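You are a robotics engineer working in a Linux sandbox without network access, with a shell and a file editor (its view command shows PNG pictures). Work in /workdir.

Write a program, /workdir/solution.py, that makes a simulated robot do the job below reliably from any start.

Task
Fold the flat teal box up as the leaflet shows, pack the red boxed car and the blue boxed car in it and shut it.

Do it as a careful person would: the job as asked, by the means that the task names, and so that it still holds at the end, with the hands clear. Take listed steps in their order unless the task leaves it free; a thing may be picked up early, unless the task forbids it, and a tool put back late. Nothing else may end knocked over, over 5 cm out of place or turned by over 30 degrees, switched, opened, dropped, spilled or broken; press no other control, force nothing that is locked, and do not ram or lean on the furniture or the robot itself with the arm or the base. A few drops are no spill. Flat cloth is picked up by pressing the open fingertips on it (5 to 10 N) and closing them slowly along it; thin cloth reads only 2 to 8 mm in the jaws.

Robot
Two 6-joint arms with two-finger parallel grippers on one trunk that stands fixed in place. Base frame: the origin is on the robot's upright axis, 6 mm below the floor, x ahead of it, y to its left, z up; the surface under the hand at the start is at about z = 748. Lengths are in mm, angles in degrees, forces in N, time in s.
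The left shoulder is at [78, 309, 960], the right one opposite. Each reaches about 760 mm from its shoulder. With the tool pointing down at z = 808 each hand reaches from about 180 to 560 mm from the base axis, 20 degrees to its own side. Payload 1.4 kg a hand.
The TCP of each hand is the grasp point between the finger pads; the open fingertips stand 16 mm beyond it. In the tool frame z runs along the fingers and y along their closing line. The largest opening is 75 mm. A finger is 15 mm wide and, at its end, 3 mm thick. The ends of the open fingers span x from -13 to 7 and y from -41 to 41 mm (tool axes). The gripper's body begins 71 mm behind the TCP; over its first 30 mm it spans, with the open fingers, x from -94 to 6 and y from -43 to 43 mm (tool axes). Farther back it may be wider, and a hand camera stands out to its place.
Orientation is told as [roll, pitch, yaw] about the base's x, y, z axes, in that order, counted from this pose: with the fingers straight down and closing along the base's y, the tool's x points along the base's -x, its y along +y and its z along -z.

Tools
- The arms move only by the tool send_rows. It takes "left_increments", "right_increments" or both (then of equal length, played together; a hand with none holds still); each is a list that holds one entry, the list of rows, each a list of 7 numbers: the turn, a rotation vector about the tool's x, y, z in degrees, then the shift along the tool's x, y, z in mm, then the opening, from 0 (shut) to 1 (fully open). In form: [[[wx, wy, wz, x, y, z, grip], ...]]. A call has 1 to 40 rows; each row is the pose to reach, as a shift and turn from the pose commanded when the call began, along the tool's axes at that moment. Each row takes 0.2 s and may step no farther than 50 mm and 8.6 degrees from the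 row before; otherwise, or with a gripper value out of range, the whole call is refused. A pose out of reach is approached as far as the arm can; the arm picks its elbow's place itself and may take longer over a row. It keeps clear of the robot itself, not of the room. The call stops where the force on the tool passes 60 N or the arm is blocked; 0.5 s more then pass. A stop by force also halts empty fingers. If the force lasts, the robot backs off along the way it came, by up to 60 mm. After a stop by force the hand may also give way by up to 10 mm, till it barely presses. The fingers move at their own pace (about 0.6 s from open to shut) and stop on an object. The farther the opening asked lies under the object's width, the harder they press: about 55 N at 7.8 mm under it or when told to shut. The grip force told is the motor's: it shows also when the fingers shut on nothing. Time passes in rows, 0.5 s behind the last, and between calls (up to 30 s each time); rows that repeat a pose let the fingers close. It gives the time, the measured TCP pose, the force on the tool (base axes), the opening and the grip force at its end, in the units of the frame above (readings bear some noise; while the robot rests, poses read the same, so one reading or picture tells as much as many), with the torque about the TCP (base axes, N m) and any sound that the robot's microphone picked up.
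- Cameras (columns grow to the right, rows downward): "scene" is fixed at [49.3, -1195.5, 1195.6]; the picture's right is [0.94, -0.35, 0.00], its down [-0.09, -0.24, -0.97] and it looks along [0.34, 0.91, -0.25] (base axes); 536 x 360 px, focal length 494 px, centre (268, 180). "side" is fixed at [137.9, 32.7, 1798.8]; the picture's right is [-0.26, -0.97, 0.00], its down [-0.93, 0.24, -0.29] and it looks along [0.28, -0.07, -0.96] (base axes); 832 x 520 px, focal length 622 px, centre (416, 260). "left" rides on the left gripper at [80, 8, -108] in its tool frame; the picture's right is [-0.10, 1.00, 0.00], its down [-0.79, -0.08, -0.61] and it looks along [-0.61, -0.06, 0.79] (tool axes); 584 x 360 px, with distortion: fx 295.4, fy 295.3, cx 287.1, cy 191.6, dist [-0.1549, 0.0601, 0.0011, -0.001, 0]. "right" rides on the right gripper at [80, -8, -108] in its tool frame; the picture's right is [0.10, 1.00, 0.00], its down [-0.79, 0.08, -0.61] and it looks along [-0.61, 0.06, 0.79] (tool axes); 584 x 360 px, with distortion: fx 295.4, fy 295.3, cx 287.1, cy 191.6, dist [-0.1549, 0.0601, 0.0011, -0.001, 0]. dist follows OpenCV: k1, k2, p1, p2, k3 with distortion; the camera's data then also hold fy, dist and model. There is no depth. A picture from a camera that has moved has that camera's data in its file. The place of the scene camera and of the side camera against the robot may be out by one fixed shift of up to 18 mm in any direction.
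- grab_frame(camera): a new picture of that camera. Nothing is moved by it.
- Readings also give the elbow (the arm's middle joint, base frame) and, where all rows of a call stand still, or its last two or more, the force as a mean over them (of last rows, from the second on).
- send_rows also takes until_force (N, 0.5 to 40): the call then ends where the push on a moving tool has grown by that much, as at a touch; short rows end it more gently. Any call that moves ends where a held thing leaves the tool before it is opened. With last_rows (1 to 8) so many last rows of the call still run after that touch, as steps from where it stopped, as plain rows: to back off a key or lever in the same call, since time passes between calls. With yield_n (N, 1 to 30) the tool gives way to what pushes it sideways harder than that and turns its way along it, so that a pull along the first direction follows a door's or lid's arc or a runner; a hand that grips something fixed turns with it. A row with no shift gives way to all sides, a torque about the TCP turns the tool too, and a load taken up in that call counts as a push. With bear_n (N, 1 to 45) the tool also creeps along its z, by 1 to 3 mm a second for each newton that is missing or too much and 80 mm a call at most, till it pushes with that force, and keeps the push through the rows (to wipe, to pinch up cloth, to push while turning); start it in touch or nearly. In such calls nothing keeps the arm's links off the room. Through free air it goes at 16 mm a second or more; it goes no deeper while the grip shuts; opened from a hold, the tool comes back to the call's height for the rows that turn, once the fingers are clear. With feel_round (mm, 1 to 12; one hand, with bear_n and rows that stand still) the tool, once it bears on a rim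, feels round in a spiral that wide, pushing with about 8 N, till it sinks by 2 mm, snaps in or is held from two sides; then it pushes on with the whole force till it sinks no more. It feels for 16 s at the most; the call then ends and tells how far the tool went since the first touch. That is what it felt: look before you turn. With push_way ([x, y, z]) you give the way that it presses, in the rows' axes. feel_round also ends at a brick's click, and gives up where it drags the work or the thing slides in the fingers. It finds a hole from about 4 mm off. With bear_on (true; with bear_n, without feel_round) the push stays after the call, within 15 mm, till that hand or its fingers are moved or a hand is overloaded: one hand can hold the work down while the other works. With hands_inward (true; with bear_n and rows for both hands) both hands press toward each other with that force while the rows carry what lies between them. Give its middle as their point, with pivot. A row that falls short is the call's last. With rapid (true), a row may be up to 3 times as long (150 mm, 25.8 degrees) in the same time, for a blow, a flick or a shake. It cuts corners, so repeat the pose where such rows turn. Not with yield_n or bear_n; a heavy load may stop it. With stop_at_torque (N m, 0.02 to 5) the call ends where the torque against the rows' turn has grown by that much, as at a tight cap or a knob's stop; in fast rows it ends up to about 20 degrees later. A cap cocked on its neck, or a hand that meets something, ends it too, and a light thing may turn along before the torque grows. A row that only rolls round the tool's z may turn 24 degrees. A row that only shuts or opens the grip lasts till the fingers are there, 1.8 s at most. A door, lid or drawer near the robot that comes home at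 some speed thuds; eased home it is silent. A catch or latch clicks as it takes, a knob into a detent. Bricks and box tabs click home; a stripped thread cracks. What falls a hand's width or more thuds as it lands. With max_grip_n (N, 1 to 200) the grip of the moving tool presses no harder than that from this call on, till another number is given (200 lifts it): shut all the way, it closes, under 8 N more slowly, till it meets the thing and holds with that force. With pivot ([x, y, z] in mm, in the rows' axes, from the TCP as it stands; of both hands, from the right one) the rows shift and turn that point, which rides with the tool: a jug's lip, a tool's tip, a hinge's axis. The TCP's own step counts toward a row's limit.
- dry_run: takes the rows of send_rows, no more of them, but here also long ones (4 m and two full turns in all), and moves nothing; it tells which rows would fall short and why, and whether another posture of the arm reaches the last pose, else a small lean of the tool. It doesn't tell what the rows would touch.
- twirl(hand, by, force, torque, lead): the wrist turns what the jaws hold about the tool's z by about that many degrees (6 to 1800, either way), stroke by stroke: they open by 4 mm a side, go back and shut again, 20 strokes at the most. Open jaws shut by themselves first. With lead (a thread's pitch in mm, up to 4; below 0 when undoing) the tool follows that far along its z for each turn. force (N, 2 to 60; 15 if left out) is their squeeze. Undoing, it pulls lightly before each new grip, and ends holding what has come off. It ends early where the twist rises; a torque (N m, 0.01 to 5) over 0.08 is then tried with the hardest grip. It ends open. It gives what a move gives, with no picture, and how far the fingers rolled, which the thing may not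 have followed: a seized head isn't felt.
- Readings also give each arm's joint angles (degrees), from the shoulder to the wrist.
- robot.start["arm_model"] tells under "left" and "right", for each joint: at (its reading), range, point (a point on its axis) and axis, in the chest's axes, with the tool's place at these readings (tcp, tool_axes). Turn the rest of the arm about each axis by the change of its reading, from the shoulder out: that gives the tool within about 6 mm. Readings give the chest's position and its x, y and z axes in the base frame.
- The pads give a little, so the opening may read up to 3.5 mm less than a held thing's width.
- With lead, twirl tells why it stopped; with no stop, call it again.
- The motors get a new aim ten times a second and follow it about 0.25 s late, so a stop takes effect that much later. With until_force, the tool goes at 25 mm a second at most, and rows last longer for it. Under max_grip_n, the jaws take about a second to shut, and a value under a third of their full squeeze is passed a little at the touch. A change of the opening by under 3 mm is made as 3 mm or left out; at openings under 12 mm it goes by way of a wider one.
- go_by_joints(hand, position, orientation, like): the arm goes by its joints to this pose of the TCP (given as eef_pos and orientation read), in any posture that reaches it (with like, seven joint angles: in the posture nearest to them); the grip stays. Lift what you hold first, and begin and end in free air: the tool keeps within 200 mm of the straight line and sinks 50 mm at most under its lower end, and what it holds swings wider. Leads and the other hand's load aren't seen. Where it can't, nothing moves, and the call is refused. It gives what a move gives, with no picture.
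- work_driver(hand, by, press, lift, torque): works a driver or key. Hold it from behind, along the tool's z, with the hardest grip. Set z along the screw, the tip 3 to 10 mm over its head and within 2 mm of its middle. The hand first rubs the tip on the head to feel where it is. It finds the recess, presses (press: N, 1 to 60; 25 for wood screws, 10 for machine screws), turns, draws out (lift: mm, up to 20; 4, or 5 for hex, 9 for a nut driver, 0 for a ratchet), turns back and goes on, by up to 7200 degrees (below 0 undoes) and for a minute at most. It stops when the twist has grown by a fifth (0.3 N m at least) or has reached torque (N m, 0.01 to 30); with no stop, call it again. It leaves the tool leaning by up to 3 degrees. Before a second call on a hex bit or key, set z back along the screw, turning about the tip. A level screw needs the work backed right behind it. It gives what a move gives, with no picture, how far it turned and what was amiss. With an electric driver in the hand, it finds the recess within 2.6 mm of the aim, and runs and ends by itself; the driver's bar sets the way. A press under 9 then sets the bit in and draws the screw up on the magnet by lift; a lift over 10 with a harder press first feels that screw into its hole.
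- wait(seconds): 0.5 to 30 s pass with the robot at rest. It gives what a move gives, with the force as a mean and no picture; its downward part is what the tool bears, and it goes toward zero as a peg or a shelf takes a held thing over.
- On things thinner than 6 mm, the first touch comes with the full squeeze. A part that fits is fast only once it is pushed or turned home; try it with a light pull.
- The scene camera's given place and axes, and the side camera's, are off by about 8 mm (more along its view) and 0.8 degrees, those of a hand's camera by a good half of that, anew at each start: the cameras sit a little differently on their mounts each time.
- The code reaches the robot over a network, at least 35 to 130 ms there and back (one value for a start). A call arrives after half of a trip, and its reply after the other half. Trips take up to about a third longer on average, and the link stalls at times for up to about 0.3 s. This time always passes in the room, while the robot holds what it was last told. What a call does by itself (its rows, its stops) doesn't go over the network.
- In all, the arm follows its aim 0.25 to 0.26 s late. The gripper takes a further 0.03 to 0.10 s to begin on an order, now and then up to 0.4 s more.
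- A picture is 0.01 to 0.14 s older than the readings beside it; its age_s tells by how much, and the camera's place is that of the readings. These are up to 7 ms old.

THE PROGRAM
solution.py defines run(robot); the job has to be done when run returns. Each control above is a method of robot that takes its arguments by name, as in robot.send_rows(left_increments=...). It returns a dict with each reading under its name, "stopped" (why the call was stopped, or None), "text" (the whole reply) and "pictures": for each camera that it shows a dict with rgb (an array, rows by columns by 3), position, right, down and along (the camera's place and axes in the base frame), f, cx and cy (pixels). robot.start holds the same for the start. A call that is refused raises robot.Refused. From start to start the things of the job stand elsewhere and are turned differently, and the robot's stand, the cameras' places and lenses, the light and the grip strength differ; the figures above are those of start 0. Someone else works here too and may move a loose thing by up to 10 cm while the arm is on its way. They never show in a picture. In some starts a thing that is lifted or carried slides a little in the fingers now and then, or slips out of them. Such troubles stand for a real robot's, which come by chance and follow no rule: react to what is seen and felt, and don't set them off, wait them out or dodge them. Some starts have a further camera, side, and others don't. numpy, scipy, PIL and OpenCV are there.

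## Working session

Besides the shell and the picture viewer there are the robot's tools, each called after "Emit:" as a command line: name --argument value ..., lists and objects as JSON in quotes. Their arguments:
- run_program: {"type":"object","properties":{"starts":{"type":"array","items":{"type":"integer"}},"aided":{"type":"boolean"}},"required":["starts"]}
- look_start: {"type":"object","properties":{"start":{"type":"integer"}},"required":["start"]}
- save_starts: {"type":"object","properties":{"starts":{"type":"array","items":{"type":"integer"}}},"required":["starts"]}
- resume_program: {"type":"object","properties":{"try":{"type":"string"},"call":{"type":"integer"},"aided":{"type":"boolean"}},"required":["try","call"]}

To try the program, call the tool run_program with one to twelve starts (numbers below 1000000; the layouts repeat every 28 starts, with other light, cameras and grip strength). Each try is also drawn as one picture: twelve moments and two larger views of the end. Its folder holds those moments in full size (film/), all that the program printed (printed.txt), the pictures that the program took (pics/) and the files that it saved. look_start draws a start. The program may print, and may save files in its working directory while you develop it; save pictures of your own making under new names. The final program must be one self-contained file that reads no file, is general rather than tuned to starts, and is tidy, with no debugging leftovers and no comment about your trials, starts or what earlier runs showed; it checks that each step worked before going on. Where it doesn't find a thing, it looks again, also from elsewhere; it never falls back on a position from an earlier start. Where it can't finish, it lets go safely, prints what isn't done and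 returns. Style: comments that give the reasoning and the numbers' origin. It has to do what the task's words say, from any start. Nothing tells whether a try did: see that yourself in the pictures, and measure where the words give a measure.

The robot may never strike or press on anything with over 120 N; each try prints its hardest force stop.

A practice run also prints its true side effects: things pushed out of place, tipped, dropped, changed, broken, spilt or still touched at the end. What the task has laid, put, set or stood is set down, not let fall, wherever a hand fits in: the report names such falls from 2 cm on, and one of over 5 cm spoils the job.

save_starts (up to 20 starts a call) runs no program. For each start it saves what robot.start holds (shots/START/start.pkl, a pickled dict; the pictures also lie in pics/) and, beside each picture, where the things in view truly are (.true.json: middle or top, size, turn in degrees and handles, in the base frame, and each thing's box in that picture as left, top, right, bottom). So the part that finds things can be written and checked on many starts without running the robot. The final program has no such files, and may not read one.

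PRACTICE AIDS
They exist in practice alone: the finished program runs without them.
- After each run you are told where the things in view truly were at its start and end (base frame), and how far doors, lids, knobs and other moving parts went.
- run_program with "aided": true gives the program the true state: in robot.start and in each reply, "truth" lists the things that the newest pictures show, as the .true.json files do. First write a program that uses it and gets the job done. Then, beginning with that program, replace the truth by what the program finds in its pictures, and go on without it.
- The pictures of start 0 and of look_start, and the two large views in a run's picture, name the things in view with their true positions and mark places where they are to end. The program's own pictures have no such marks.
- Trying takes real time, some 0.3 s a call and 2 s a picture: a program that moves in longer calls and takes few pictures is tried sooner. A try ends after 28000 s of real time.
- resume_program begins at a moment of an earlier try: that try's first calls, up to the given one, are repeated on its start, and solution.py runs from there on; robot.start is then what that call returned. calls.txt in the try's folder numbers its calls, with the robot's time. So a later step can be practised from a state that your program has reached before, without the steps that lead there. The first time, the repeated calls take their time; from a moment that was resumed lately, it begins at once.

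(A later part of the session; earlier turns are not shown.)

```bash
cd /workdir && cat src/g_bench.py src/h_move.py
```

```text
# ------------------------------------------------- keeping track of the work

# Views of the left hand, mirrored for the right: x and y looked at, the
# camera's heading, lean and its heading, distance.  The first is for parking.
SURVEY = ((430, 225, 160, 15, 160, 380), (430, 50, 135, 15, 135, 390),
          (430, 30, 85, 12, 110, 360), (420, 0, 185, 18, 125, 340))
CAR_VIEWS = ((470, 200, 175, 12, 170, 310), (320, 190, 100, 5, 60, 330), (340, 290, 150, -8, 150, 340))


def expect(condition, complaint):
    if not condition:
        raise Trouble(complaint)


class Bench:
    """What is known of the box and the cars, and the looks that keep it true."""

    def __init__(self, robot):
        self.link = Link(robot)
        self.arms = self.left, self.right = self.link.arms
        self.frame = Frame(vec(390, 0, 740), 0.0)       # the first search starts here
        self.angles = dict.fromkeys(NAMES, 0.0)
        self.unsure = {}                                # creases worked since last seen: their range
        self.place = None                               # where the box should be: x, y, yaw
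        self.cars = {}

    def other(self, arm):
        return self.right if arm is self.left else self.left

    def on_table(self, x, y, yaw=0):
        return Frame(vec(x, y, self.frame.origin[2]), yaw)

    def viewpoint(self, arm, x, y, camera, lean, toward, distance):
        R = tool(arm.sign * camera, lean, arm.sign * toward)
        # This line of sight runs through the part of the picture that the hand leaves free.
        eye = self.on_table(x, arm.sign * y).origin - R @ vec(-.38, 0, .925) * distance
        return Pose(eye - R @ vec(80, 0, -108), R, OPEN, np.zeros(6))

    def view_from(self, arm, viewpoint):
        arm.travel(self.viewpoint(arm, *viewpoint))
        arm.trim()
        return View(arm, self.link.picture(arm))

    def park(self, *arms):
        self.link.travel({arm: self.viewpoint(arm, *SURVEY[0]) for arm in arms}, rest=0, grip=200)

    def survey(self):
        """Find the flat blank and the cars, and calibrate the arms on the blank."""
        self.park(*self.arms)
        views, sights = [], []
        for arm in self.arms:
            views += [self.view_from(arm, viewpoint) for viewpoint in SURVEY]
            self.park(arm)
        for view in views:
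            frames = [view.search(self.on_table(390, 0, yaw), {}, 200, 30, 12) for yaw in range(-120, 181, 60)]
            fit = view.fit(max(frames, key=lambda f: f[0])[1], {}, UNCALIBRATED,
                           reaches=(24, 16, 12, 8, 5, 2.5, 2.5))
            DEV.look(self, view, fit, 'survey')  #dev
            if fit.share > 0.8 and fit.found > 100:
                sights.append((view, fit))
        expect(all(sum(view.arm is arm for view, _ in sights) >= 3 for arm in self.arms), 'the blank is not in sight')
        self.frame, misfits = calibrate(self.arms, [sights])
        DEV.say('misfits', np.round(misfits, 1))  #dev
        expect(max(misfits) < 4, 'the blank moved while it was looked at')
        for view in views:
            view.locate()
        self.cars = {colour: find_car(views, colour, self.on_table(400, 180 * arm.sign).origin, 280)
                     for colour, arm in zip(('red', 'blue'), self.arms)}
        DEV.anchor(self)  #dev

    # The box

    def fit_box(self, view, frame):
        angles = dict(self.angles)
        play = {name: 3 if abs(angle) > 5 or name in self.unsure else 0.7 for name, angle in angles.items()}
        fit = view.fit(frame, angles, play=play, skip=self.unsure)
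        for name in filter(self.unsure.get, NAMES):
            angles[name] = fit.angles[name] = view.scan(fit, name, *self.unsure[name])
        if self.unsure:
            fit = view.fit(self.on_table(*fit.frame.origin[:2], fit.frame.yaw), angles, play=play,
                           reaches=(5, 3.5, 2.5, 2.5))
        return fit

    def look(self, arm):
        """Bring the box's place and its creases up to date from this hand's camera."""
        def merit(fit):
            return fit.found * fit.share

        view = View(arm, self.link.picture(arm))
        fit = max((self.fit_box(view, frame) for frame in
                   (self.frame, view.search(self.frame, self.angles, 32, 8, 4)[1])), key=merit)
        if fit.share < 0.7:
            wide = view.search(self.frame, self.angles, 126, 42, 7)[1]
            fit = max(fit, self.fit_box(view, view.search(wide, self.angles, 20, 8, 4)[1]), key=merit)
        DEV.look(self, view, fit, 'look')  #dev
        expect(fit.share > 0.55 and fit.found > 30, 'the box does not look as it should')
        arm.frame, self.frame = fit.frame, self.on_table(*fit.frame.origin[:2], fit.frame.yaw)
        for name, doubt in zip(NAMES, np.sqrt(np.diag(fit.covariance))[6:]):
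            if doubt < 2.6 and (self.unsure.pop(name, None) or self.angles[name]):
                self.angles[name] = fit.angles[name]

    def worked(self, name, peak):
        """Card that was bent to `peak` springs back to a good half of it."""
        self.angles[name] = max(self.angles[name], 0.58 * (peak - 14))
        self.unsure[name] = (-40 if 'ear' in name else 0, min(peak, 120))

    def is_at(self, place, slack=1):
        return (norm(self.frame.origin[:2] - place[:2]) < 16 * slack
                and abs(wrap(self.frame.yaw - place[2])) < 5 * slack)

    def hover(self, arm, point, R, gap=OPEN):
        """Go to a point above the work, look, and set the jaws."""
        arm.frame = self.frame
        self.link.travel({arm: arm.at(point, R, OPEN)}, rest=2, grip=200)
        arm.trim()
        self.look(arm)
        if self.place and not self.is_at(self.place, 2.5):
            raise Moved('the box has left its place')
        arm.go(arm.at(point, R, OPEN), arm.at(point, R, gap))

    # The cars

    def arm_for(self, colour):
        return self.left if colour == 'red' else self.right

    def seek_car(self, colour):
        """Look for a car from more and more places, on its own side first."""
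        for arm in sorted(self.arms, key=lambda arm: arm is not self.arm_for(colour)):
            views = []
            for viewpoint in CAR_VIEWS + SURVEY[1:3]:
                views.append(self.view_from(arm, viewpoint))
                self.cars[colour] = find_car(views, colour, self.on_table(400, 180 * arm.sign).origin, 280)
                DEV.car(self, views, colour)  #dev
                if self.cars[colour].score > 0.48:
                    break
            self.park(arm)
            if self.cars[colour].score > 0.4:
                return
        raise Trouble(f'the {colour} car is not in sight')


# ------------------------------------------------ moving the box and the cars

# Places of the box (x, y, yaw) where both arms reach the creases of a stage.
FOR_SIDES, FOR_FRONT, FOR_BACK = (334, 0, 0), (398, 22, -49), (325, 60, -66)
# Where the cars wait (x, y, the camera's heading), clear of the box in all three.
WAITING = {'red': (492, 215, 180), 'blue': (250, -252, 270)}
CAR_GRIP = 9                                # N: holds a carton without denting it
SIDE_WALLS = 'right wall', 'left wall'
FRONT_HOLD = vec(-65.5, 25, 20), tool(270, 15, 90)


def wall_hold(angle, name='right wall', along=35, lean=10, camera=180):
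    """Fingertips low on a side wall that stands at `angle`."""
    point = Shape({name: angle}).spot(name, 14, along, CARD / 2)[0]
    return point, turn(PANELS[name].axis * (angle - 90)) @ tool(camera, lean)


def tipped(hold, edge, angle):
    """The hold when the tray is tipped about its floor's edge at u = `edge`."""
    R = turn(V * np.copysign(angle, edge))
    return U * edge + R @ (hold[0] - U * edge), R @ hold[1]


def on_car(place, height, camera, pitch=0, cant=0, opening=0):
    """Pose with the fingertips at `height` on both sides of a car.  The pads
    widen away from the camera, so their middle lies 6 mm from the tips."""
    R = tool(camera, np.hypot(pitch, cant), camera + atan(cant, pitch))
    return Pose(place + Z * height + heading(camera) * 6 - TIP * R[:, 2], R, opening, np.zeros(6))


class Mover(Bench):
    def between(self, start, place, t):
        """The box's frame part of the way to a place.  It stays near the robot
        for as long as it can, since the leaflet stands close behind the lid."""
        x, y = place[:2] - start.origin[:2]
        return Frame(start.origin + vec(t * x - t * (1 - t) * abs(x), t * y, 0),
                     start.yaw + t * wrap(place[2] - start.yaw))

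    def drag(self, x, y):
        """Slide the flat blank with fingertips, which grip it just better than the table does."""
        shift = (x, y) - self.frame.origin[:2]
        way = np.r_[shift * 110 / max(110, norm(shift)), 0] @ self.frame.axes
        spot = (self.frame.from_base(self.on_table(385, 0).origin) - way / 2).clip(-60, 60) + Z * CARD
        arm = self.left if self.frame.to_base(spot + way / 2)[1] > 0 else self.right
        camera = 130 * arm.sign - self.frame.yaw
        R, press = tool(camera, 10, camera), -Z * 8
        self.hover(arm, spot + Z * 85, R)
        arm.go(arm.at(spot + Z * 8, R, OPEN), step=15)
        arm.go(arm.at(spot, R, OPEN), arm.at(spot, R, OPEN, force=press),
               arm.at(spot + way, R, OPEN, force=press + 3 * way / max(norm(way), 10)), step=7, rest=1)
        self.frame = Frame(self.frame.to_base(0.85 * way), self.frame.yaw)
        arm.go(arm.at(spot + way, R, OPEN), arm.at(spot + way + Z * 100, R, OPEN), rest=1)
        self.look(arm)
        DEV.note('dragged')  #dev
        self.park(arm)

    def pinch(self, arm, hold, thickness):
        """Take hold of a standing wall."""
        point, R = hold
        self.hover(arm, point - R[:, 2] * 70, R, 32)
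        arm.go(arm.at(point, R, 32), step=12)
        expect(arm.tip()[2] < point[2] + 9, 'the fingers did not get down over the wall')
        arm.jaws(0, grip=48, rest=3)
        DEV.note('pinched', arm)  #dev
        expect(abs(arm.width - thickness) < 1 + thickness / 4, 'the wall is not between the fingers')

    def carry(self, arm, hold, place):
        """Slide the box by the wall that is held."""
        start, poses = arm.frame, []
        for t in sweep(0, 1, 0.2):
            arm.frame = self.between(start, place, t)
            poses.append(arm.at(*hold))
        self.place, self.frame = place, self.on_table(*place)
        arm.go(*poses, step=8, swing=3, rest=2, loaded=True)
        DEV.note('carried', arm)  #dev

    def unpinch(self, arm, hold):
        point, R = hold
        arm.go(arm.at(point, R))
        arm.jaws(24)
        arm.go(arm.at(point - R[:, 2] * 65, R, 24), step=20)

    def wall_holds(self, place):
        """Holds by which an arm gets the box to a place or part of the way, the best first."""
        walls = [name for name in SIDE_WALLS if self.angles[name] > 48]
        for t, lean, along, name, camera, arm in product((1, 0.75, 0.5, 0.25), (0, 12, -12, 22, -22), (0, 35, -35),
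                                                         walls, (180, 0), self.arms):
            point, R = hold = wall_hold(self.angles[name], name, along, lean, camera)
            poses = []
            for part in (0, t / 2, t):
                arm.frame = self.between(self.frame, place, part)
                poses += [arm.at(point, R), arm.at(point - R[:, 2] * 70, R)]
            if arm.can_reach(*poses, elbow=40):
                yield arm, hold, (*arm.frame.origin[:2], arm.frame.yaw)

    def bring(self, place):
        """Move the box to a place by one of its side walls."""
        for _ in range(5):
            if self.is_at(place):
                self.place = place
                return
            self.place = None
            self.park(*self.arms)
            arm, hold, goal = next(self.wall_holds(place), (None,) * 3)
            expect(arm, 'no wall is within reach')
            DEV.say('bring', arm.name, hold[0], np.round(goal))  #dev
            self.pinch(arm, hold, 2.2)
            self.carry(arm, hold, goal)
            self.unpinch(arm, hold)
            arm.jaws(OPEN, rest=2)
            self.look(arm)
            self.park(arm)
        raise Trouble('the box does not get to its place')

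    def grasp(self, arm, place, yaw):
        """The most upright grasp of a car within reach: camera, pitch, cant."""
        home = atan(*(arm.points[0] - place)[1::-1]) % 360
        for lean in sorted(range(-32, 41, 8), key=abs):
            for camera in sorted((yaw % 360, (yaw + 180) % 360), key=lambda c: abs(c - home)):
                grasp = camera, lean * cos(home - camera), np.clip(lean * sin(home - camera), -14, 14)
                if arm.can_reach(on_car(place, 5, *grasp), on_car(place, 70, *grasp)):
                    return grasp
        raise Trouble('a car is out of reach')

    def pick_car(self, arm, colour):
        """Grip a car and raise it just off the table."""
        for _ in range(4):
            car = self.cars[colour]
            grasp = self.grasp(arm, car.place, car.yaw)
            arm.travel(on_car(car.place, 70, *grasp, OPEN), rest=2)
            arm.trim()
            views = [View(arm, self.link.picture(arm))]
            seen = self.cars[colour] = find_car(views, colour, car.place, 110)
            DEV.car(self, views, colour)  #dev
            if seen.score < 0.4:
                raise Moved(f'the {colour} car is not where it was')
            if norm(seen.place - car.place) < 15 and abs(wrap(seen.yaw - car.yaw, 180)) < 12:
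                break
        grasp = (grasp[0] + wrap(seen.yaw - grasp[0], 180),) + grasp[1:]
        arm.go(on_car(seen.place, 55, *grasp, 66), on_car(seen.place, 8, *grasp, 66), step=12, rest=1)
        expect(norm(arm.pose()[0] - arm.aim.p) < 10, f'the fingers did not get down beside the {colour} car')
        arm.jaws(0, grip=CAR_GRIP, rest=2)
        DEV.note(f'gripped {colour} {np.round(grasp)}', arm)  #dev
        expect(20 < arm.width < 46, f'the {colour} car is not between the fingers')
        arm.go(on_car(seen.place, 19, *grasp), step=6, loaded=True)
        return grasp[:2]

    def carry_car(self, arm, colour, stops, pitch=0):
        """Carry it by way of (place, height of its underside, camera) stops."""
        try:
            arm.go(*(on_car(place, 8 + height, camera, pitch) for place, height, camera in stops),
                   step=14, swing=6, rest=1, loaded=True)
        finally:
            self.cars[colour] = self.cars[colour]._replace(
                place=self.on_table(*arm.pose()[0][:2]).origin, score=0)
        if arm.width < 20:
            raise Slipped(f'the {colour} car has left the fingers')

    def set_car_down(self, arm, colour, place, camera, pitch=0):
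        # Aiming low makes up for the arm's friction, so the car stands before it is let go.
        arm.go(on_car(place, 4, camera, pitch), step=7, rest=2, loaded=True)
        DEV.note(f'set {colour} {arm.pose()[0] - arm.aim.p}', arm)  #dev
        expect(arm.pose()[0][2] < arm.aim.p[2] + 13, f'the {colour} car does not get down')
        opening = arm.width + 12
        arm.go(on_car(place, 7, camera, pitch), on_car(place, 7, camera, pitch, 0, opening))
        arm.go(on_car(place, 75, camera, pitch, 0, opening), step=15, grip=200)
        self.cars[colour] = self.cars[colour]._replace(place=place, yaw=camera, score=1)

    def put_aside(self, colour):
        """Move a car to its waiting place, unless the blank still lies there."""
        x, y, camera = WAITING[colour]
        goal = self.on_table(x, y, camera)
        outline = self.frame.from_base(goal.to_base(np.c_[CAR_RIM[:, :2] * (105, 170), 0 * CAR_RIM[:, 0]]))
        if any(panel.covers(outline).any() for panel in PANELS.values()):
            return
        if self.cars[colour].score < 0.4:
            self.seek_car(colour)
        if norm(self.cars[colour].place - goal.origin) < 10 and abs(wrap(self.cars[colour].yaw - camera, 180)) < 20:
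            return
        arm = self.arm_for(colour)
        first, pitch = self.pick_car(arm, colour)
        start = self.cars[colour].place
        # The way bends toward the middle of the table, where nothing else stands.
        middle = (start + 2 * goal.origin) / 3 - V * arm.sign * min(30, 0.1 * norm(start - goal.origin))
        self.carry_car(arm, colour, [(middle, 11, camera), (goal.origin, 11, camera)], pitch)
        self.set_car_down(arm, colour, goal.origin, camera, pitch)
        self.park(arm)

    def pack(self, colour):
        """Set a car in its half of the tray.  It goes low as far as it can."""
        arm = self.arm_for(colour)
        if self.cars[colour].score < 0.4:
            self.seek_car(colour)
        first, pitch = self.pick_car(arm, colour)
        goal = self.frame.to_base((2, 30 * arm.sign, CARD))
        if arm is self.left:
            beside, camera = self.frame.to_base((0, 125, 0)), (self.frame.yaw + 180) % 360
            before = camera
        else:                               # between the lid and the robot's body
            beside, camera, before = self.frame.to_base((100, -130, 0)), self.frame.yaw % 360, 264
        self.carry_car(arm, colour, [((self.cars[colour].place + beside) / 2, 11, (first + before) / 2),
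                                     (beside, 11, before), (beside, 55, before),
                                     ((beside + goal) / 2, 54, before), (goal, 52, camera), (goal, 15, camera)], pitch)
        self.set_car_down(arm, colour, goal, camera, pitch)
```

```bash
cd /workdir && cat src/i_fold.py
```

```text
# ------------------------------------------------------------------ folding

# Strokes that fold an ear.  At each angle of the ear: the camera's heading, the
# lean and its heading, and the fingertips' place along and up the ear.
EAR_STROKES = {
    'right front ear': ((0, 270, 20, 270, 36, 23), (145, 270, 20, 270, 36, 23)),
    'left front ear': ((0, 265, 18, 135, 45, 15), (45, 262, 22, 135, 45, 15),
                       (110, 226, 8, 135, 45, 22), (140, 213, 8, 135, 45, 22)),
    'right back ear': ((0, 175, 22, -25, 38, 20), (168, 200, 22, 15, 38, 20)),
    'left back ear': ((0, 200, 22, -5, 38, 20), (168, 185, 22, -25, 38, 20)),
}
# N that pin the card while a panel is still flat, and once it is up.  Fingers
# grip card with about a third of their push, and lifting a flat panel takes 5 N.
PRESS = 48, 29
ROLL = ('front wall', 'wall top', 'inner wall')
ROLL_LINE = 25                              # v of the hand that rolls the front


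def rolling_tool(pitch):
    """Jaws across the front wall, the wrist leaning by `pitch` away from the tray."""
    return turn(V * -pitch) @ tool(270, np.interp(pitch, (20, 36), (15, 8)), 90)


def on_inner_wall(angles, reach=32):
    return Shape(dict(zip(ROLL, angles))).spot('inner wall', reach, ROLL_LINE, -1.2)


class Folder(Mover):
    def hold_down(self, arm, u, v):
        """Press the floor to the table with shut fingers."""
        R, spot = tool(180, 22, 90 * arm.sign), vec(u, v, CARD)
        self.hover(arm, spot + Z * 72, R, 0)
        arm.go(arm.at(spot + Z * 7, R), step=15)
        arm.go(arm.at(spot, R), arm.at(spot, R, force=-Z * 18), step=5)

    def lift_off(self, arm):
        eased = arm.aim._replace(wrench=np.zeros(6))
        arm.go(eased, eased._replace(p=eased.p + Z * 80), step=20)

    def stance(self, name, leans):
        """The most upright way for a hand to straddle a side wall's crease, if any."""
        panel, arms = PANELS[name], self.arms if name == 'right wall' else self.arms[::-1]
        for lean, along, camera, arm in product(leans, (0, -20, 20, -40, 40), (180, 0), arms):
            arm.frame, R = self.frame, tool(camera, lean)
            spot = panel.out * (panel.hinge - 25) + U * along + Z * CARD
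            if arm.can_reach(arm.at(spot + panel.out * 25 + Z * 68, R), elbow=46, *(
                    arm.at(spot, turn(panel.axis * tilt) @ R, 65, -panel.out, -Z * force)
                    for tilt, force in ((-4, 0), (0, PRESS[0]), (12, PRESS[0]), (38, PRESS[1])))):
                return arm, name, along, R

    def crease(self, arm, name, along, R, peak, enough, tilt=38):
        """One stroke that folds up a panel beside one that lies on the table.
        Returns True instead if the panel already stands high enough."""
        panel = PANELS[name]
        hinge = panel.out * panel.hinge + abs(panel.axis) * along + Z * CARD
        self.hover(arm, hinge + Z * 68, R)
        if self.angles[name] > enough:
            return True
        self.straddle(arm, name, hinge, R, peak, np.interp(self.angles[name], (25, 45), (tilt, 26)))
        return False

    def raise_side_wall(self, name):
        busy = None
        for _ in range(7):
            stance = self.stance(name, (0, -10, 10, -20, 20))
            expect(stance, f'the {name} is out of reach')
            DEV.say('stance', stance[0].name, stance[1:3], stance[3][:, 0], stance[3][:, 2])  #dev
            if stance[0] is not busy:
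                busy = stance[0]
                self.park(self.other(busy))
            if self.crease(*stance, 135, 58):
                return self.park(busy)
        raise Trouble(f'the {name} does not stay up')

    def straddle(self, arm, name, hinge, R, peak, tilt):
        """One finger stands on the card inside the crease; the other bites the
        panel's edge and lifts it as the hand tilts.  Once the panel is steep
        enough, shutting the jaws bends it over."""
        panel, start = PANELS[name], self.angles[name]
        inside = min(panel.length + 7, 70 - panel.length * cos(start))
        level = -2.7                        # at this tilt the outer finger is down on the table
        hard, light = np.interp(start, (6, 24), PRESS), PRESS[1]

        def rise(a):
            """The panel's angle to the line between the fingertips."""
            return np.degrees(np.arcsin(min(0.97, sin(start) + inside / panel.length * sin(a - level))))

        def span(a):
            return inside * cos(a) + panel.length * cos(rise(a)) + CARD / 2 * sin(rise(a))

        def pose(a, gap, force=0, bite=0, shove=0, height=0):
            return arm.at(hinge - panel.out * inside + Z * height, turn(panel.axis * a) @ R, gap,
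                          -panel.out, -(Z + panel.out * shove) * force, max(gap - bite, 0))

        wide, near = min(OPEN, span(level) + 12), span(level)
        arm.go(pose(level - 1, wide, height=13), step=15, rest=1)
        arm.trim()
        arm.go(pose(level - 1, wide), pose(level - 1, wide, 4), pose(level, wide, hard),
               pose(level, near, hard, 13), step=6, rest=4, grip=0.44 * hard)
        DEV.note('shut', arm, -panel.out)  #dev
        self.worked(name, tilt + rise(tilt))
        # A shove lets the table's friction take over part of the bite from the inner finger.
        arm.go(pose(level, near, hard, 13, 0.1), *(pose(a, span(a) - 1, hard, 12, 0.1) for a in sweep(level, 15, 3.2)))
        DEV.note('broken', arm, -panel.out)  #dev
        arm.go(*(pose(a, span(a) - 2, np.interp(a, (15, 25), (hard, light)), 10, np.interp(rise(a), (20, 40), (0.08, 0)))
                 for a in sweep(15, tilt, 3.2)), rest=1, grip=0.46 * light)
        DEV.note(f'top {rise(tilt) + tilt:.0f} {span(tilt):.0f}', arm, -panel.out)  #dev
        if rise(tilt) > 60:
            # The outer finger pushes on the panel's edge at first, later with its tip on the face.
            gap = min(inside * cos(tilt) + panel.length * cos(peak - tilt) + CARD / 2 if peak < tilt + 90 else OPEN,
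                      (inside * sin(peak) + CARD / 2) / sin(peak - tilt))
            self.worked(name, peak)
            arm.go(*(pose(tilt, g, light, 4) for g in sweep(arm.width, gap, 4)), rest=2, grip=18)
            DEV.note(f'over {gap:.0f}', arm, -panel.out)  #dev
        wide = np.clip(arm.width + 18, 58, OPEN)
        arm.go(*(pose(tilt, arm.width + t * (wide - arm.width), light * (1 - t)) for t in sweep(0, 1, 0.13)),
               pose(tilt - 12, wide, height=22), pose(tilt - 20, wide, height=50), step=15, grip=200)
        DEV.note('open', arm, -panel.out)  #dev

    def overbend_left_wall(self):
        """No hand is free for the left wall while the front is rolled, so it
        has to stand upright by itself: press it nearly flat."""
        arm, peak = self.left, 160

        def push(angle, share=1, down=0):
            point, normal = Shape({'left wall': angle}).spot('left wall', 34, 0, -1.5)
            # Past 133 degrees the ears scrape on their neighbours.
            force = normal * np.interp(angle, (65, 133, 140, 150, 160), (0, 4.5, 9, 15, 16)) * share - Z * down
            return point, tool(180, np.interp(angle, (30, 120, 170), (45, 28, 15)), 90), 0, None, force

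        for _ in range(3):
            first = min(45, self.angles['left wall'] - 20)
            point, R = push(first)[:2]
            self.hover(arm, point + Z * 65, R, 0)
            if self.angles['left wall'] > 80:
                return
            self.hold_down(self.right, 0, -25)
            arm.go(*(arm.at(*push(angle)) for angle in np.r_[first, sweep(first, peak, 5.1)]), step=12, rest=1)
            for down in range(2, 13, 2):
                DEV.note('peak', arm)  #dev
                if arm.tip()[2] < 17.5:
                    break
                arm.go(arm.at(*push(peak, 1, down)), rest=1)
            self.worked('left wall', peak)
            for name in ('left front ear', 'left back ear'):
                self.angles[name], self.unsure[name] = -35, (-60, 5)
            point, R = push(60)[:2]
            arm.go(*(arm.at(*push(angle, 0.5)) for angle in range(peak, 59, -8)), arm.at(point + Z * 65, R), step=12)
            self.lift_off(self.right)
            DEV.note('free')  #dev
        raise Trouble('the left wall does not stay upright')

    def fold_ear(self, arm, name, enough, helper=None):
        """Push an ear round with the side of the shut fingers."""
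        side, stroke = name.split()[0], np.array(EAR_STROKES[name])
        wall, sign, peak = side + ' wall', 1 if side == 'left' else -1, stroke[-1, 0]

        def push(angle, share=1, clear=0):
            camera, lean, toward, reach, height = (np.interp(angle, stroke[:, 0], row) for row in stroke.T[1:])
            R = tool(camera, lean, toward)
            point, normal = Shape({wall: self.angles[wall], name: angle}).touch(
                name, reach, sign * (PANELS[wall].hinge + height), R)
            return point - normal * clear, R, 0, None, normal * share * (0.7 + max(angle, 0) / 140)

        for _ in range(4):
            point, R = push(min(self.angles[name], 70), 0, 9)[:2]
            self.hover(arm, point + Z * 55, R, 0)
            if self.angles[name] > enough:
                return
            if helper:
                self.hold_down(helper, 25, 15)
            first = self.angles[name]
            point, R = push(first, 0, 9)[:2]
            arm.go(arm.at(point + Z * 45, R), arm.at(point, R), step=12)
            self.worked(name, peak)
            arm.go(*(arm.at(*push(angle)) for angle in sweep(first, peak, 8)), rest=2)
            DEV.note(f'ear {push(peak)[0]}', arm)  #dev
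            free = self.angles[name] - 18
            point, R = push(free)[:2]
            arm.go(*(arm.at(*push(angle, 0)) for angle in sweep(peak, free, 10)), arm.at(point + Z * 55, R), step=15)
            if helper:
                self.lift_off(helper)
                self.park(helper)
            DEV.note('free')  #dev
            peak = min(peak + 6, 174)
        raise Trouble(f'the {name} does not stay folded')

    def raise_front_wall(self):
        """Tip the tray, get a finger under the front and lift it.  The right
        hand keeps its wall leaning out until the front wall has the ears."""
        left, right = self.arms
        self.hover(left, vec(-178, ROLL_LINE, 65), rolling_tool(25), 0)
        right.go(right.at(*wall_hold(80)), right.at(*tipped(wall_hold(80), 69, 15)), step=6, swing=3, rest=1)
        DEV.note('tipped', right)  #dev
        left.go(*(left.at((u, ROLL_LINE, z), rolling_tool(pitch))
                  for u, z, pitch in ((-170, 35, 30), (-162, 17, 36), (-139, 16, 36))), step=10, rest=1)
        DEV.note('under', left)  #dev
        right.go(right.at(*wall_hold(80), force=-Z * 2), step=4, swing=2, rest=1)
        DEV.note('down', right)  #dev
        self.worked('front wall', 70)
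        poses = []
        for angle, pitch in ((25, 36), (45, 34), (70, 28)):
            point, normal = on_inner_wall((angle, 3, 2), 25)
            poses.append(left.at(point, rolling_tool(pitch), force=normal * 2))
        left.go(*poses, step=6, rest=1)
        right.go(right.at(*wall_hold(94), force=-Z * 5), swing=3, rest=1)
        DEV.note('upright', left)  #dev
        DEV.peek(self, left)  #dev

    def roll_inner_wall(self):
        """Bend the top over, then take both walls between the fingers and
        draw the inner one down."""
        arm, poses = self.left, []
        for angles, pitch in (((90, 8, 6), 20), ((90, 25, 15), 18), ((90, 45, 20), 10), ((90, 72, 18), 0)):
            point, normal = Shape(dict(zip(ROLL, angles))).touch('inner wall', 32, ROLL_LINE, rolling_tool(pitch))
            poses.append(arm.at(point, rolling_tool(pitch), force=normal * 3.5))
        arm.go(*poses, step=6, rest=1)
        DEV.note('over', arm)  #dev
        point, normal = on_inner_wall(angles)
        arm.go(*(arm.at(point, rolling_tool(-2), gap, U, normal * 4) for gap in range(0, 57, 8)), rest=1)
        arm.go(arm.at(point, rolling_tool(15), 56, U, normal * 4), swing=4, rest=1)
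        DEV.note('opened', arm, U)  #dev
        for top, inner, pitch in ((82, 25, 15), (82, 42, 8), (82, 61, -4)):
            point, normal = on_inner_wall((90, top, inner))
            gap = (point[0] + 70.5) / cos(pitch) - 1        # the rear finger stays on the front wall
            arm.go(arm.at(point, rolling_tool(pitch), gap, U, normal * 4 + U * 3 - Z * 2), step=5, rest=1)
            DEV.note(f'{top} {inner}', arm, U)  #dev
        # The tabs are longer than the wall is high and wedge against the floor.
        # Rocking the hand back while it squeezes lifts the inner wall over that.
        for _ in range(4):
            arm.go(arm.at((gap / 2 - 71, ROLL_LINE, 21), rolling_tool(-10), gap, force=-Z * 4), swing=3, rest=1)
            DEV.note('forward', arm, U)  #dev
            arm.go(*(arm.at((-65, ROLL_LINE, 21), rolling_tool(pitch), force=U * 2 - Z * 4) for pitch in (-10, 4, 0)),
                   step=4, swing=2, rest=2)
            DEV.note('pinched', arm, U)  #dev
            gap = arm.width + 5
            if arm.width < 10:
                break
        expect(6 < arm.width < 11, 'the inner wall does not lie against the front wall')

    def lock_tabs(self):
        """With the tabs over their slots, a press on the wall's top drives them
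        in.  The sloping backs of the fingers lie across it, so they can't miss."""
        left, right = self.arms
        self.unpinch(right, wall_hold(92))
        R, spot, way = tool(180, 30, -20), vec(-77, -55, 43), U * 0.1 - Z
        right.go(right.at(spot + (20, -10, 30), R), right.at(spot + Z * 16, R), rest=2)
        right.go(right.at(spot, R), right.at(spot, R, force=way * 6), step=6, rest=1)
        DEV.note('on', right)  #dev
        for force in (14, 22, 30, 38):
            right.go(right.at(spot, R, force=way * force), rest=1)
            DEV.note(force, right)  #dev
        left.jaws(22, rest=1)
        DEV.note('let go', right)  #dev
        right.go(right.at(spot + Z * 2, R), right.at(spot + Z * 16, R), right.at(spot + (25, -10, 45), R))
        DEV.note('locked', right)  #dev
        self.angles.update(dict.fromkeys(ROLL + ('left wall', 'right wall', 'left front ear', 'right front ear'), 90))
        self.unsure.pop('front wall', None)
```

```bash
cd /workdir && cat src/j_lid.py w_all.py devh.py build.py
```

```text
# ------------------------------------------------------------------ the lid

def on_lid(back, lid, reach):
    return Shape({'back wall': back, 'lid': lid}).spot('lid', reach, 0, -2.2)


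def on_flap(lid, flap):
    return Shape({'back wall': 90, 'lid': lid, 'flap': flap}).spot('flap', 19, 0, -2.2)[0]


FLAP_TOOL = tool(270, 22, 130)
CREASE_MOMENT = 120                         # N mm that bend a long crease


class Job(Folder):
    def push_lid(self, back, lid, reach, lean, share=1.0, gap=0, extra=NOTHING):
        point, normal = on_lid(back, lid, reach)
        return self.right.at(point, tool(270, lean, 0), gap, -U if gap else None,
                             normal * share * CREASE_MOMENT / reach + extra)

    def raise_back_wall(self):
        """Tip the tray, get a finger under the lid and push it up.  The back
        wall sinks again to about 35 degrees, which leaves the tray open."""
        left, right = self.arms
        self.hover(right, vec(262, 0, 75), tool(270, 20, 0), 0)
        left.go(left.at(*tipped(FRONT_HOLD, -70.5, 14)), swing=3, rest=1)
        DEV.note('tipped', left)  #dev
        right.go(right.at((255, 0, 25), tool(270, 36, 0)), right.at((215, 0, 15), tool(270, 42, 0)), step=10, rest=1)
        left.go(left.at(*FRONT_HOLD, force=-Z * 6), swing=3, rest=1)
        DEV.note('down', right)  #dev
        self.worked('back wall', 76)
        right.go(*(self.push_lid(back, 8, reach, lean, 0.8)
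                   for back, reach, lean in ((25, 105, 42), (45, 95, 42), (70, 85, 32), (92, 75, 20))), step=10, rest=2)
        DEV.note('up', right)  #dev
        right.go(*(self.push_lid(back, 0, reach, lean, 0)
                   for back, reach, lean in ((80, 85, 28), (60, 105, 38), (36, 125, 38), (34, 155, 22))),
                 right.at((270, -20, 160), tool(270, 15, 0)), step=15)
        DEV.note('rest')  #dev

    def lower_lid(self):
        left, right = self.arms
        self.hover(left, vec(-100, 0, 80), FLAP_TOOL, 0)
        self.hover(right, vec(280, -30, 170), tool(270, 15, 0), 72)
        back = self.angles['back wall']
        left.go(left.at((-85, 0, 25), FLAP_TOOL), left.at((-73, 0, 25), FLAP_TOOL), step=10)
        right.go(self.push_lid(back - 7, 0, 150, 30, 0, 72), self.push_lid(back - 6, 0, 115, 40, 0, 72), step=15)
        self.worked('back wall', 90)
        self.worked('lid', 68)
        right.go(self.push_lid(65, 0, 112, 34, 1, 72), self.push_lid(91, 8, 105, 25, 1, 72), step=8, rest=1)
        DEV.note('up', right, -U)  #dev
        for down in (3, 4.5, 6, 7.5, 9):
            right.go(self.push_lid(91, 10, 52, 28, 1, 72, -Z * down), step=8, rest=1)
            reach = norm((right.tip(-U) - on_lid(90, 0, 0)[0])[::2])
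            DEV.note(f'slid {reach:.0f}', right, -U)  #dev
            if reach < 57:
                break
        right.go(*(self.push_lid(91, lid, reach, 33, 1, 72, -Z * 1.5) for lid in (20, 27, 34)), step=8, rest=1)
        DEV.note('34', right, -U)  #dev
        left.go(left.at((-105, 0, 40), FLAP_TOOL), left.at((-115, 0, 105), FLAP_TOOL), step=15)
        right.go(*(self.push_lid(91, lid, reach, 33, 1, 72, U * cos(lid) * 1.5) for lid in range(38, 69, 6)),
                 step=8, rest=1)
        point, normal = on_lid(90, 68, reach)
        DEV.note(f'arc {point}', right, -U)  #dev
        extra = right.settle(point, tool(270, 33, 0), normal * 2.2, 6, 72, -U) - normal * 2.2
        gap = (71.5 - point[0]) / cos(33) - 1
        right.go(self.push_lid(90, 68, reach, 33, 1, gap, extra), rest=2)
        DEV.note(f'backed {extra}', right, -U)  #dev
        DEV.peek(self, left)  #dev
        return reach, gap, extra

    def shut(self):
        left, right = self.arms
        reach, gap, extra = self.lower_lid()
        first, force = self.angles['flap'], 4
        left.go(left.at(on_flap(68, first - 25), FLAP_TOOL), step=15, rest=1)
        for lid, flap, share in ((68, first, 0), (68, first + 15, .8), (68, 108, 1), (68, 108, 1), (73, 106, 1), (79, 103, 1)):
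            push = force * share * vec(sin(lid), 0, -cos(lid)) - Z * (lid - 68) / 8
            self.link.move({left: [left.at(on_flap(lid, flap), FLAP_TOOL, force=push)],
                            right: [self.push_lid(90, lid, reach, 33, 1 - 0.45 * share, gap, extra - U * force * share * 0.6)]},
                           step=4, rest=2)
            DEV.note(f'{lid} {flap:.0f} {force:.1f} {on_flap(lid, flap)} rear {right.tip(U)}', left)  #dev
            if flap > 100:
                force = np.clip(force + 0.2 * (right.tip(U)[0] - 71.5 - left.tip()[0] + on_flap(lid, flap)[0]), 2, 10)
        self.link.move({left: [left.at(on_flap(79, 103) - U * 8, FLAP_TOOL)],
                        right: [self.push_lid(90, 81, reach, 33, 1.65, gap, extra)]}, step=4, rest=1)
        DEV.note('eased')  #dev
        left.go(left.at((-100, 0, 70), FLAP_TOOL))
        right.go(*(self.push_lid(90, 91, reach, 25, share, 70) for share in (1.8, 2.4)), step=4, rest=2)
        DEV.note('pressed', right, -U)  #dev
        right.go(self.push_lid(90, 91, reach, 25, 0, 70), self.push_lid(90, 40, reach, 25, 0, 70),
                 right.at((120, 0, 150), tool(270, 20, 0), OPEN), step=8)
        self.angles.update({'back wall': 88, 'lid': 93, 'flap': 86})
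        self.link.wait(5)
        self.hover(left, vec(-100, 0, 110), FLAP_TOOL)
        DEV.note('off')  #dev

    def lay_out(self):
        for colour in WAITING:
            self.put_aside(colour)
        # A side wall is the handle by which the box is moved, so one is raised where the blank lies.
        for _ in range(5):
            walls = [name for name in SIDE_WALLS if self.stance(name, (0, -10, 10))]
            if max(map(self.angles.get, SIDE_WALLS)) > 48:
                break
            if walls:
                self.raise_side_wall(max(walls, key=self.angles.get))
            else:
                self.drag(360, 0)
        self.bring(FOR_SIDES)
        for colour in WAITING:
            self.put_aside(colour)

    def fold_sides(self):
        for name in SIDE_WALLS:
            self.bring(FOR_SIDES)
            if self.angles[name] < 55:
                self.raise_side_wall(name)
        self.bring(FOR_SIDES)
        self.overbend_left_wall()

    def fold_front(self):
        left, right = self.arms
        self.fold_ear(right, 'right front ear', 62, helper=left)
        self.hover(right, vec(40, -100, 90), wall_hold(75)[1])
        hold = wall_hold(self.angles['right wall'])
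        self.pinch(right, hold, 2.2)
        self.carry(right, hold, FOR_FRONT)
        right.go(*(right.at(*wall_hold(angle), force=-Z * 8) for angle in np.linspace(self.angles['right wall'], 82, 3)),
                 swing=4, rest=2)
        self.angles['right wall'] = 82
        self.fold_ear(left, 'left front ear', 60)
        self.raise_front_wall()
        self.roll_inner_wall()
        self.lock_tabs()
        right.go(right.at((130, -130, 130), tool(240, 10, 0), OPEN))
        left.go(left.at(FRONT_HOLD[0] - FRONT_HOLD[1][:, 2] * 65, FRONT_HOLD[1], 22), step=20)

    def fold_back(self):
        left, right = self.arms
        self.pinch(left, FRONT_HOLD, 8.8)
        self.carry(left, FRONT_HOLD, FOR_BACK)
        left.go(left.at(*FRONT_HOLD, force=-Z * 6), rest=1)
        self.fold_ear(right, 'right back ear', 84)
        self.fold_ear(right, 'left back ear', 84)
        for name, *how in (('right wing', 190, tool(0), 174, 91, 29), ('left wing', 190, tool(0), 174, 91),
                           ('flap', 0, tool(270), 122, 54)):
            expect(any(self.crease(right, name, *how) for _ in range(7)), f'the {name} does not stay up')
        self.raise_back_wall()
        self.unpinch(left, FRONT_HOLD)

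    def pack_red(self):
        self.hover(self.left, vec(-60, 25, 95), tool(200, 10, 135))
        self.pack('red')
        self.park(self.left)

    def pack_blue(self):
        right = self.right
        self.park(right)
        self.pack('blue')
        right.go(right.at((30, -31, 170), tool(-20, 8, 0), OPEN), right.at((200, -31, 185), tool(270), OPEN))


STAGES = (('find the box and the cars', Job.survey), ('lay out the work', Job.lay_out),
          ('fold the side walls', Job.fold_sides), ('fold and lock the front', Job.fold_front),
          ('fold the back and the lid', Job.fold_back), ('pack the red car', Job.pack_red),
          ('pack the blue car', Job.pack_blue), ('shut the box', Job.shut))
import sys; sys.path.insert(0,'/workdir')
import box,traceback
from box import *
from devh import *
FROM=None
def run(robot):
    if FROM: job=DEV.restore(robot,f'/workdir/runs/{FROM[0]}/state_{FROM[1]}.pkl'); k0=FROM[1]
    else: job=Job(Counted(robot)); k0=0
    DEV.dump('start.pkl',{k:v for k,v in robot.start.items() if k!='pictures'})
    try:
        for k in range(k0,len(STAGES)):
            if k>k0: DEV.save(job,k)
            STAGES[k][1](job)
    except Trouble as e:
        DEV.note('TROUBLE '+str(e)); print(k,e,[f'{f.name}:{f.lineno}' for f in traceback.extract_tb(e.__traceback__)][1:4])
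"""development hooks: logging, truth, checkpoints"""
import pickle, numpy as np
from lib0 import SHORT
np.set_printoptions(precision=1,suppress=True,linewidth=170)
LONG={v:k for k,v in {'LS':'left wall','RS':'right wall','LFE':'left front ear','RFE':'right front ear','LBE':'left back ear','RBE':'right back ear','FW':'front wall','WT':'wall top','IW':'inner wall','BW':'back wall','LID':'lid','LW':'left wing','RW':'right wing','FL':'flap'}.items()}
def load(path):
    f=open(path,'rb'); L=[]
    while 1:
        try: L.append(pickle.load(f))
        except EOFError: return L
class Counted:
    def __init__(s,r): s._r=r; s.start=r.start; s.Refused=r.Refused; DEV.take(r.start)
    def __getattr__(s,k):
        f=getattr(s._r,k)
        def g(**a):
            DEV.n+=1; r=f(**a); DEV.take(r); return r
        return g
class Dev:
    n=0; t=0; tips=[]; ang={}; seen={}; box=None; cars=[]; truth=[]; verbose=True; dry=False
    def take(s,r):
        s.t=r.get('t',s.t); s.truth=r.get('truth',[]); cars=[]
        for t in s.truth:
            n=t['name']
            if n=='flat teal box': s.box=[*t['centre'],(t['yaw']+270)%360-180,t['tilt']]
            elif n[14:] in SHORT: s.ang[SHORT[n[14:]]]=t['now']
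            elif n=='boxed car': cars.append(t)
        s.cars=cars
    def dump(s,name,x):
        if not s.dry:
            with open(name,'ab') as f: pickle.dump(x,f)
    def say(s,*a):
        if not s.dry:
            with open('dev.txt','a') as f: print(f'{s.n} {s.t:.0f}s',*a,file=f)
    def log(s,link,todo):
        r=link.reply; note=[l for l in r['text'].split('\n') if not l.startswith(('stops so far','t:','left_','right_','left joints','right joints','chest','truth'))]
        if note: s.say('NOTE',note)
        s.dump('log.pkl',dict(n=s.n,t=r['t'],**{a.name:dict(frm=a.sent,path=np.array([q for q,_ in todo.get(a,[])[:40]]),q=a.q,w=a.width,bias=a.bias,F=r[a.name+'_ft_force'],tip=a.tip()) for a in link.arms}))
    def note(s,tag,arm=None,side=None):
        ch=' '.join(f'{k}{v:.0f}' for k,v in sorted(s.ang.items()) if abs(v-s.seen.get(k,0))>1.5 and not s.seen.update({k:v}))
        b=s.box and ' '.join(f'{x:.0f}' for x in s.box)
        s.say(tag,*([arm.tip(side),arm.width,f'g{arm.squeeze:.0f}'] if arm else []),'' if b==s.seen.get('box') else f'<{b}>',ch); s.seen['box']=b
    off=None
    def rel(s,frame):
        "frame error against the truth, in the box's axes, less the calibration's own shift"
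        from box import Frame,vec,wrap
        if not s.box or s.off is None: return ''
        t=Frame(s.off.to_base(vec(*s.box[:3])),s.box[3]+s.off.yaw); return np.r_[t.from_base(frame.origin),wrap(frame.yaw-t.yaw)]
    def anchor(s,job):
        from box import Frame,vec,turn,Z
        if not s.box: return
        y=job.frame.yaw-s.box[3]; s.off=Frame(job.frame.origin-turn(Z*y)@vec(*s.box[:3]),y); s.say('anchor',job.frame.origin-s.box[:3],round(y,1))
        for c in job.cars: s.car(job,[],c)
    def keep(s,job,view,**k):
        a=view.arm; s.dump('looks.pkl',dict(n=s.n,h=a.name,c=view.lens,q=view.q,arms=[(b.q,b.width,b.errors) for b in job.arms],frame=tuple(job.frame),angles=dict(job.angles),unsure=dict(job.unsure),ang=dict(s.ang),box=s.box,cars=s.cars,**k))
    def look(s,job,view,fit,tag):
        s.keep(job,view,tag=tag,fit=(fit.angles,fit.axes,fit.origin))
        if tag=='survey': return
        d=np.sqrt(np.diag(fit.covariance))[6:]
        s.say(tag,view.arm.name[0],f'{fit.share:.2f}/{fit.found}',s.rel(fit.frame),*[f"{LONG[k]}{'?' if k in job.unsure else ''}{a:.0f}/{s.ang.get(LONG[k],0):.0f}~{e:.1f}" for (k,a),e in zip(fit.angles.items(),d) if k in LONG and (k in job.unsure or s.ang and abs(a-s.ang.get(LONG[k],0))>4)])
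    def tips_seen(s,job,arm,side,tag=''):
        "both fingertips in the box frame as the camera tells them, against the readings"
        from box import View,UNCALIBRATED,vec,turn
        if s.dry: return
        v=View(arm,job.link.picture(arm)); ang={k:s.ang.get(n,0) for k,n in LONG.items()}
        f=v.fit(arm.frame,ang,UNCALIBRATED,reaches=(16,12,8,5,2.5,2.5)); p,R=arm.pose()
        s.keep(job,v,tag='tips')
        s.note(f"{tag} {f.share:.2f}/{f.found} seen {(p+arm.fingertip(R,arm.width,arm.frame.axes@side)-f.origin)@f.axes} {(p+arm.fingertip(R,arm.width,-arm.frame.axes@side)-f.origin)@f.axes} read {arm.tip(-side)} F{job.link.reply[arm.name+'_ft_force']} g{job.link.reply[arm.name+'_finger_force']}",arm,side)
    def peek(s,job,arm):
        from box import View
        if not s.dry: s.keep(job,View(arm,job.link.picture(arm)),tag='peek')
    def car(s,job,views,colour):
        from box import wrap,vec
        c=job.cars[colour]; e=''
        if views: s.keep(job,views[-1],tag='car',colour=colour,car=tuple(c))
        if s.cars and s.off is not None:
            t=min(s.cars,key=lambda t:np.linalg.norm(t['centre']-c.place)); e=np.r_[(c.place-s.off.to_base(t['centre']))[:2],wrap(c.yaw-t['yaw']-s.off.yaw,180)]
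        s.say('car',colour,c.place,f'{c.yaw:.0f} score {c.score:.2f} err',e)
    def save(s,job,name):
        if s.dry: return
        l=job.link; r,rep=l.robot,l.reply; l.robot=l.reply=None
        pickle.dump((job,s.n,s.ang,s.off),open(f'state_{name}.pkl','wb')); l.robot,l.reply=r,rep; s.say('SAVED',name)
    def restore(s,robot,path):
        job,s.n,ang,s.off=pickle.load(open(path,'rb')); s.ang.update(ang); job.link.robot=Counted(robot); job.link.reply=robot.start; return job
DEV=Dev()
import glob,sys
src=''.join(open(f).read() for f in sorted(glob.glob('/workdir/src/*.py'))).rstrip()+'\n'
open('/workdir/box.py','w').write(src.replace('import re\n','import re; from devh import DEV\n',1))
open('/workdir/final.py','w').write(''.join(l for l in src.splitlines(True) if not l.rstrip().endswith('#dev')))
```

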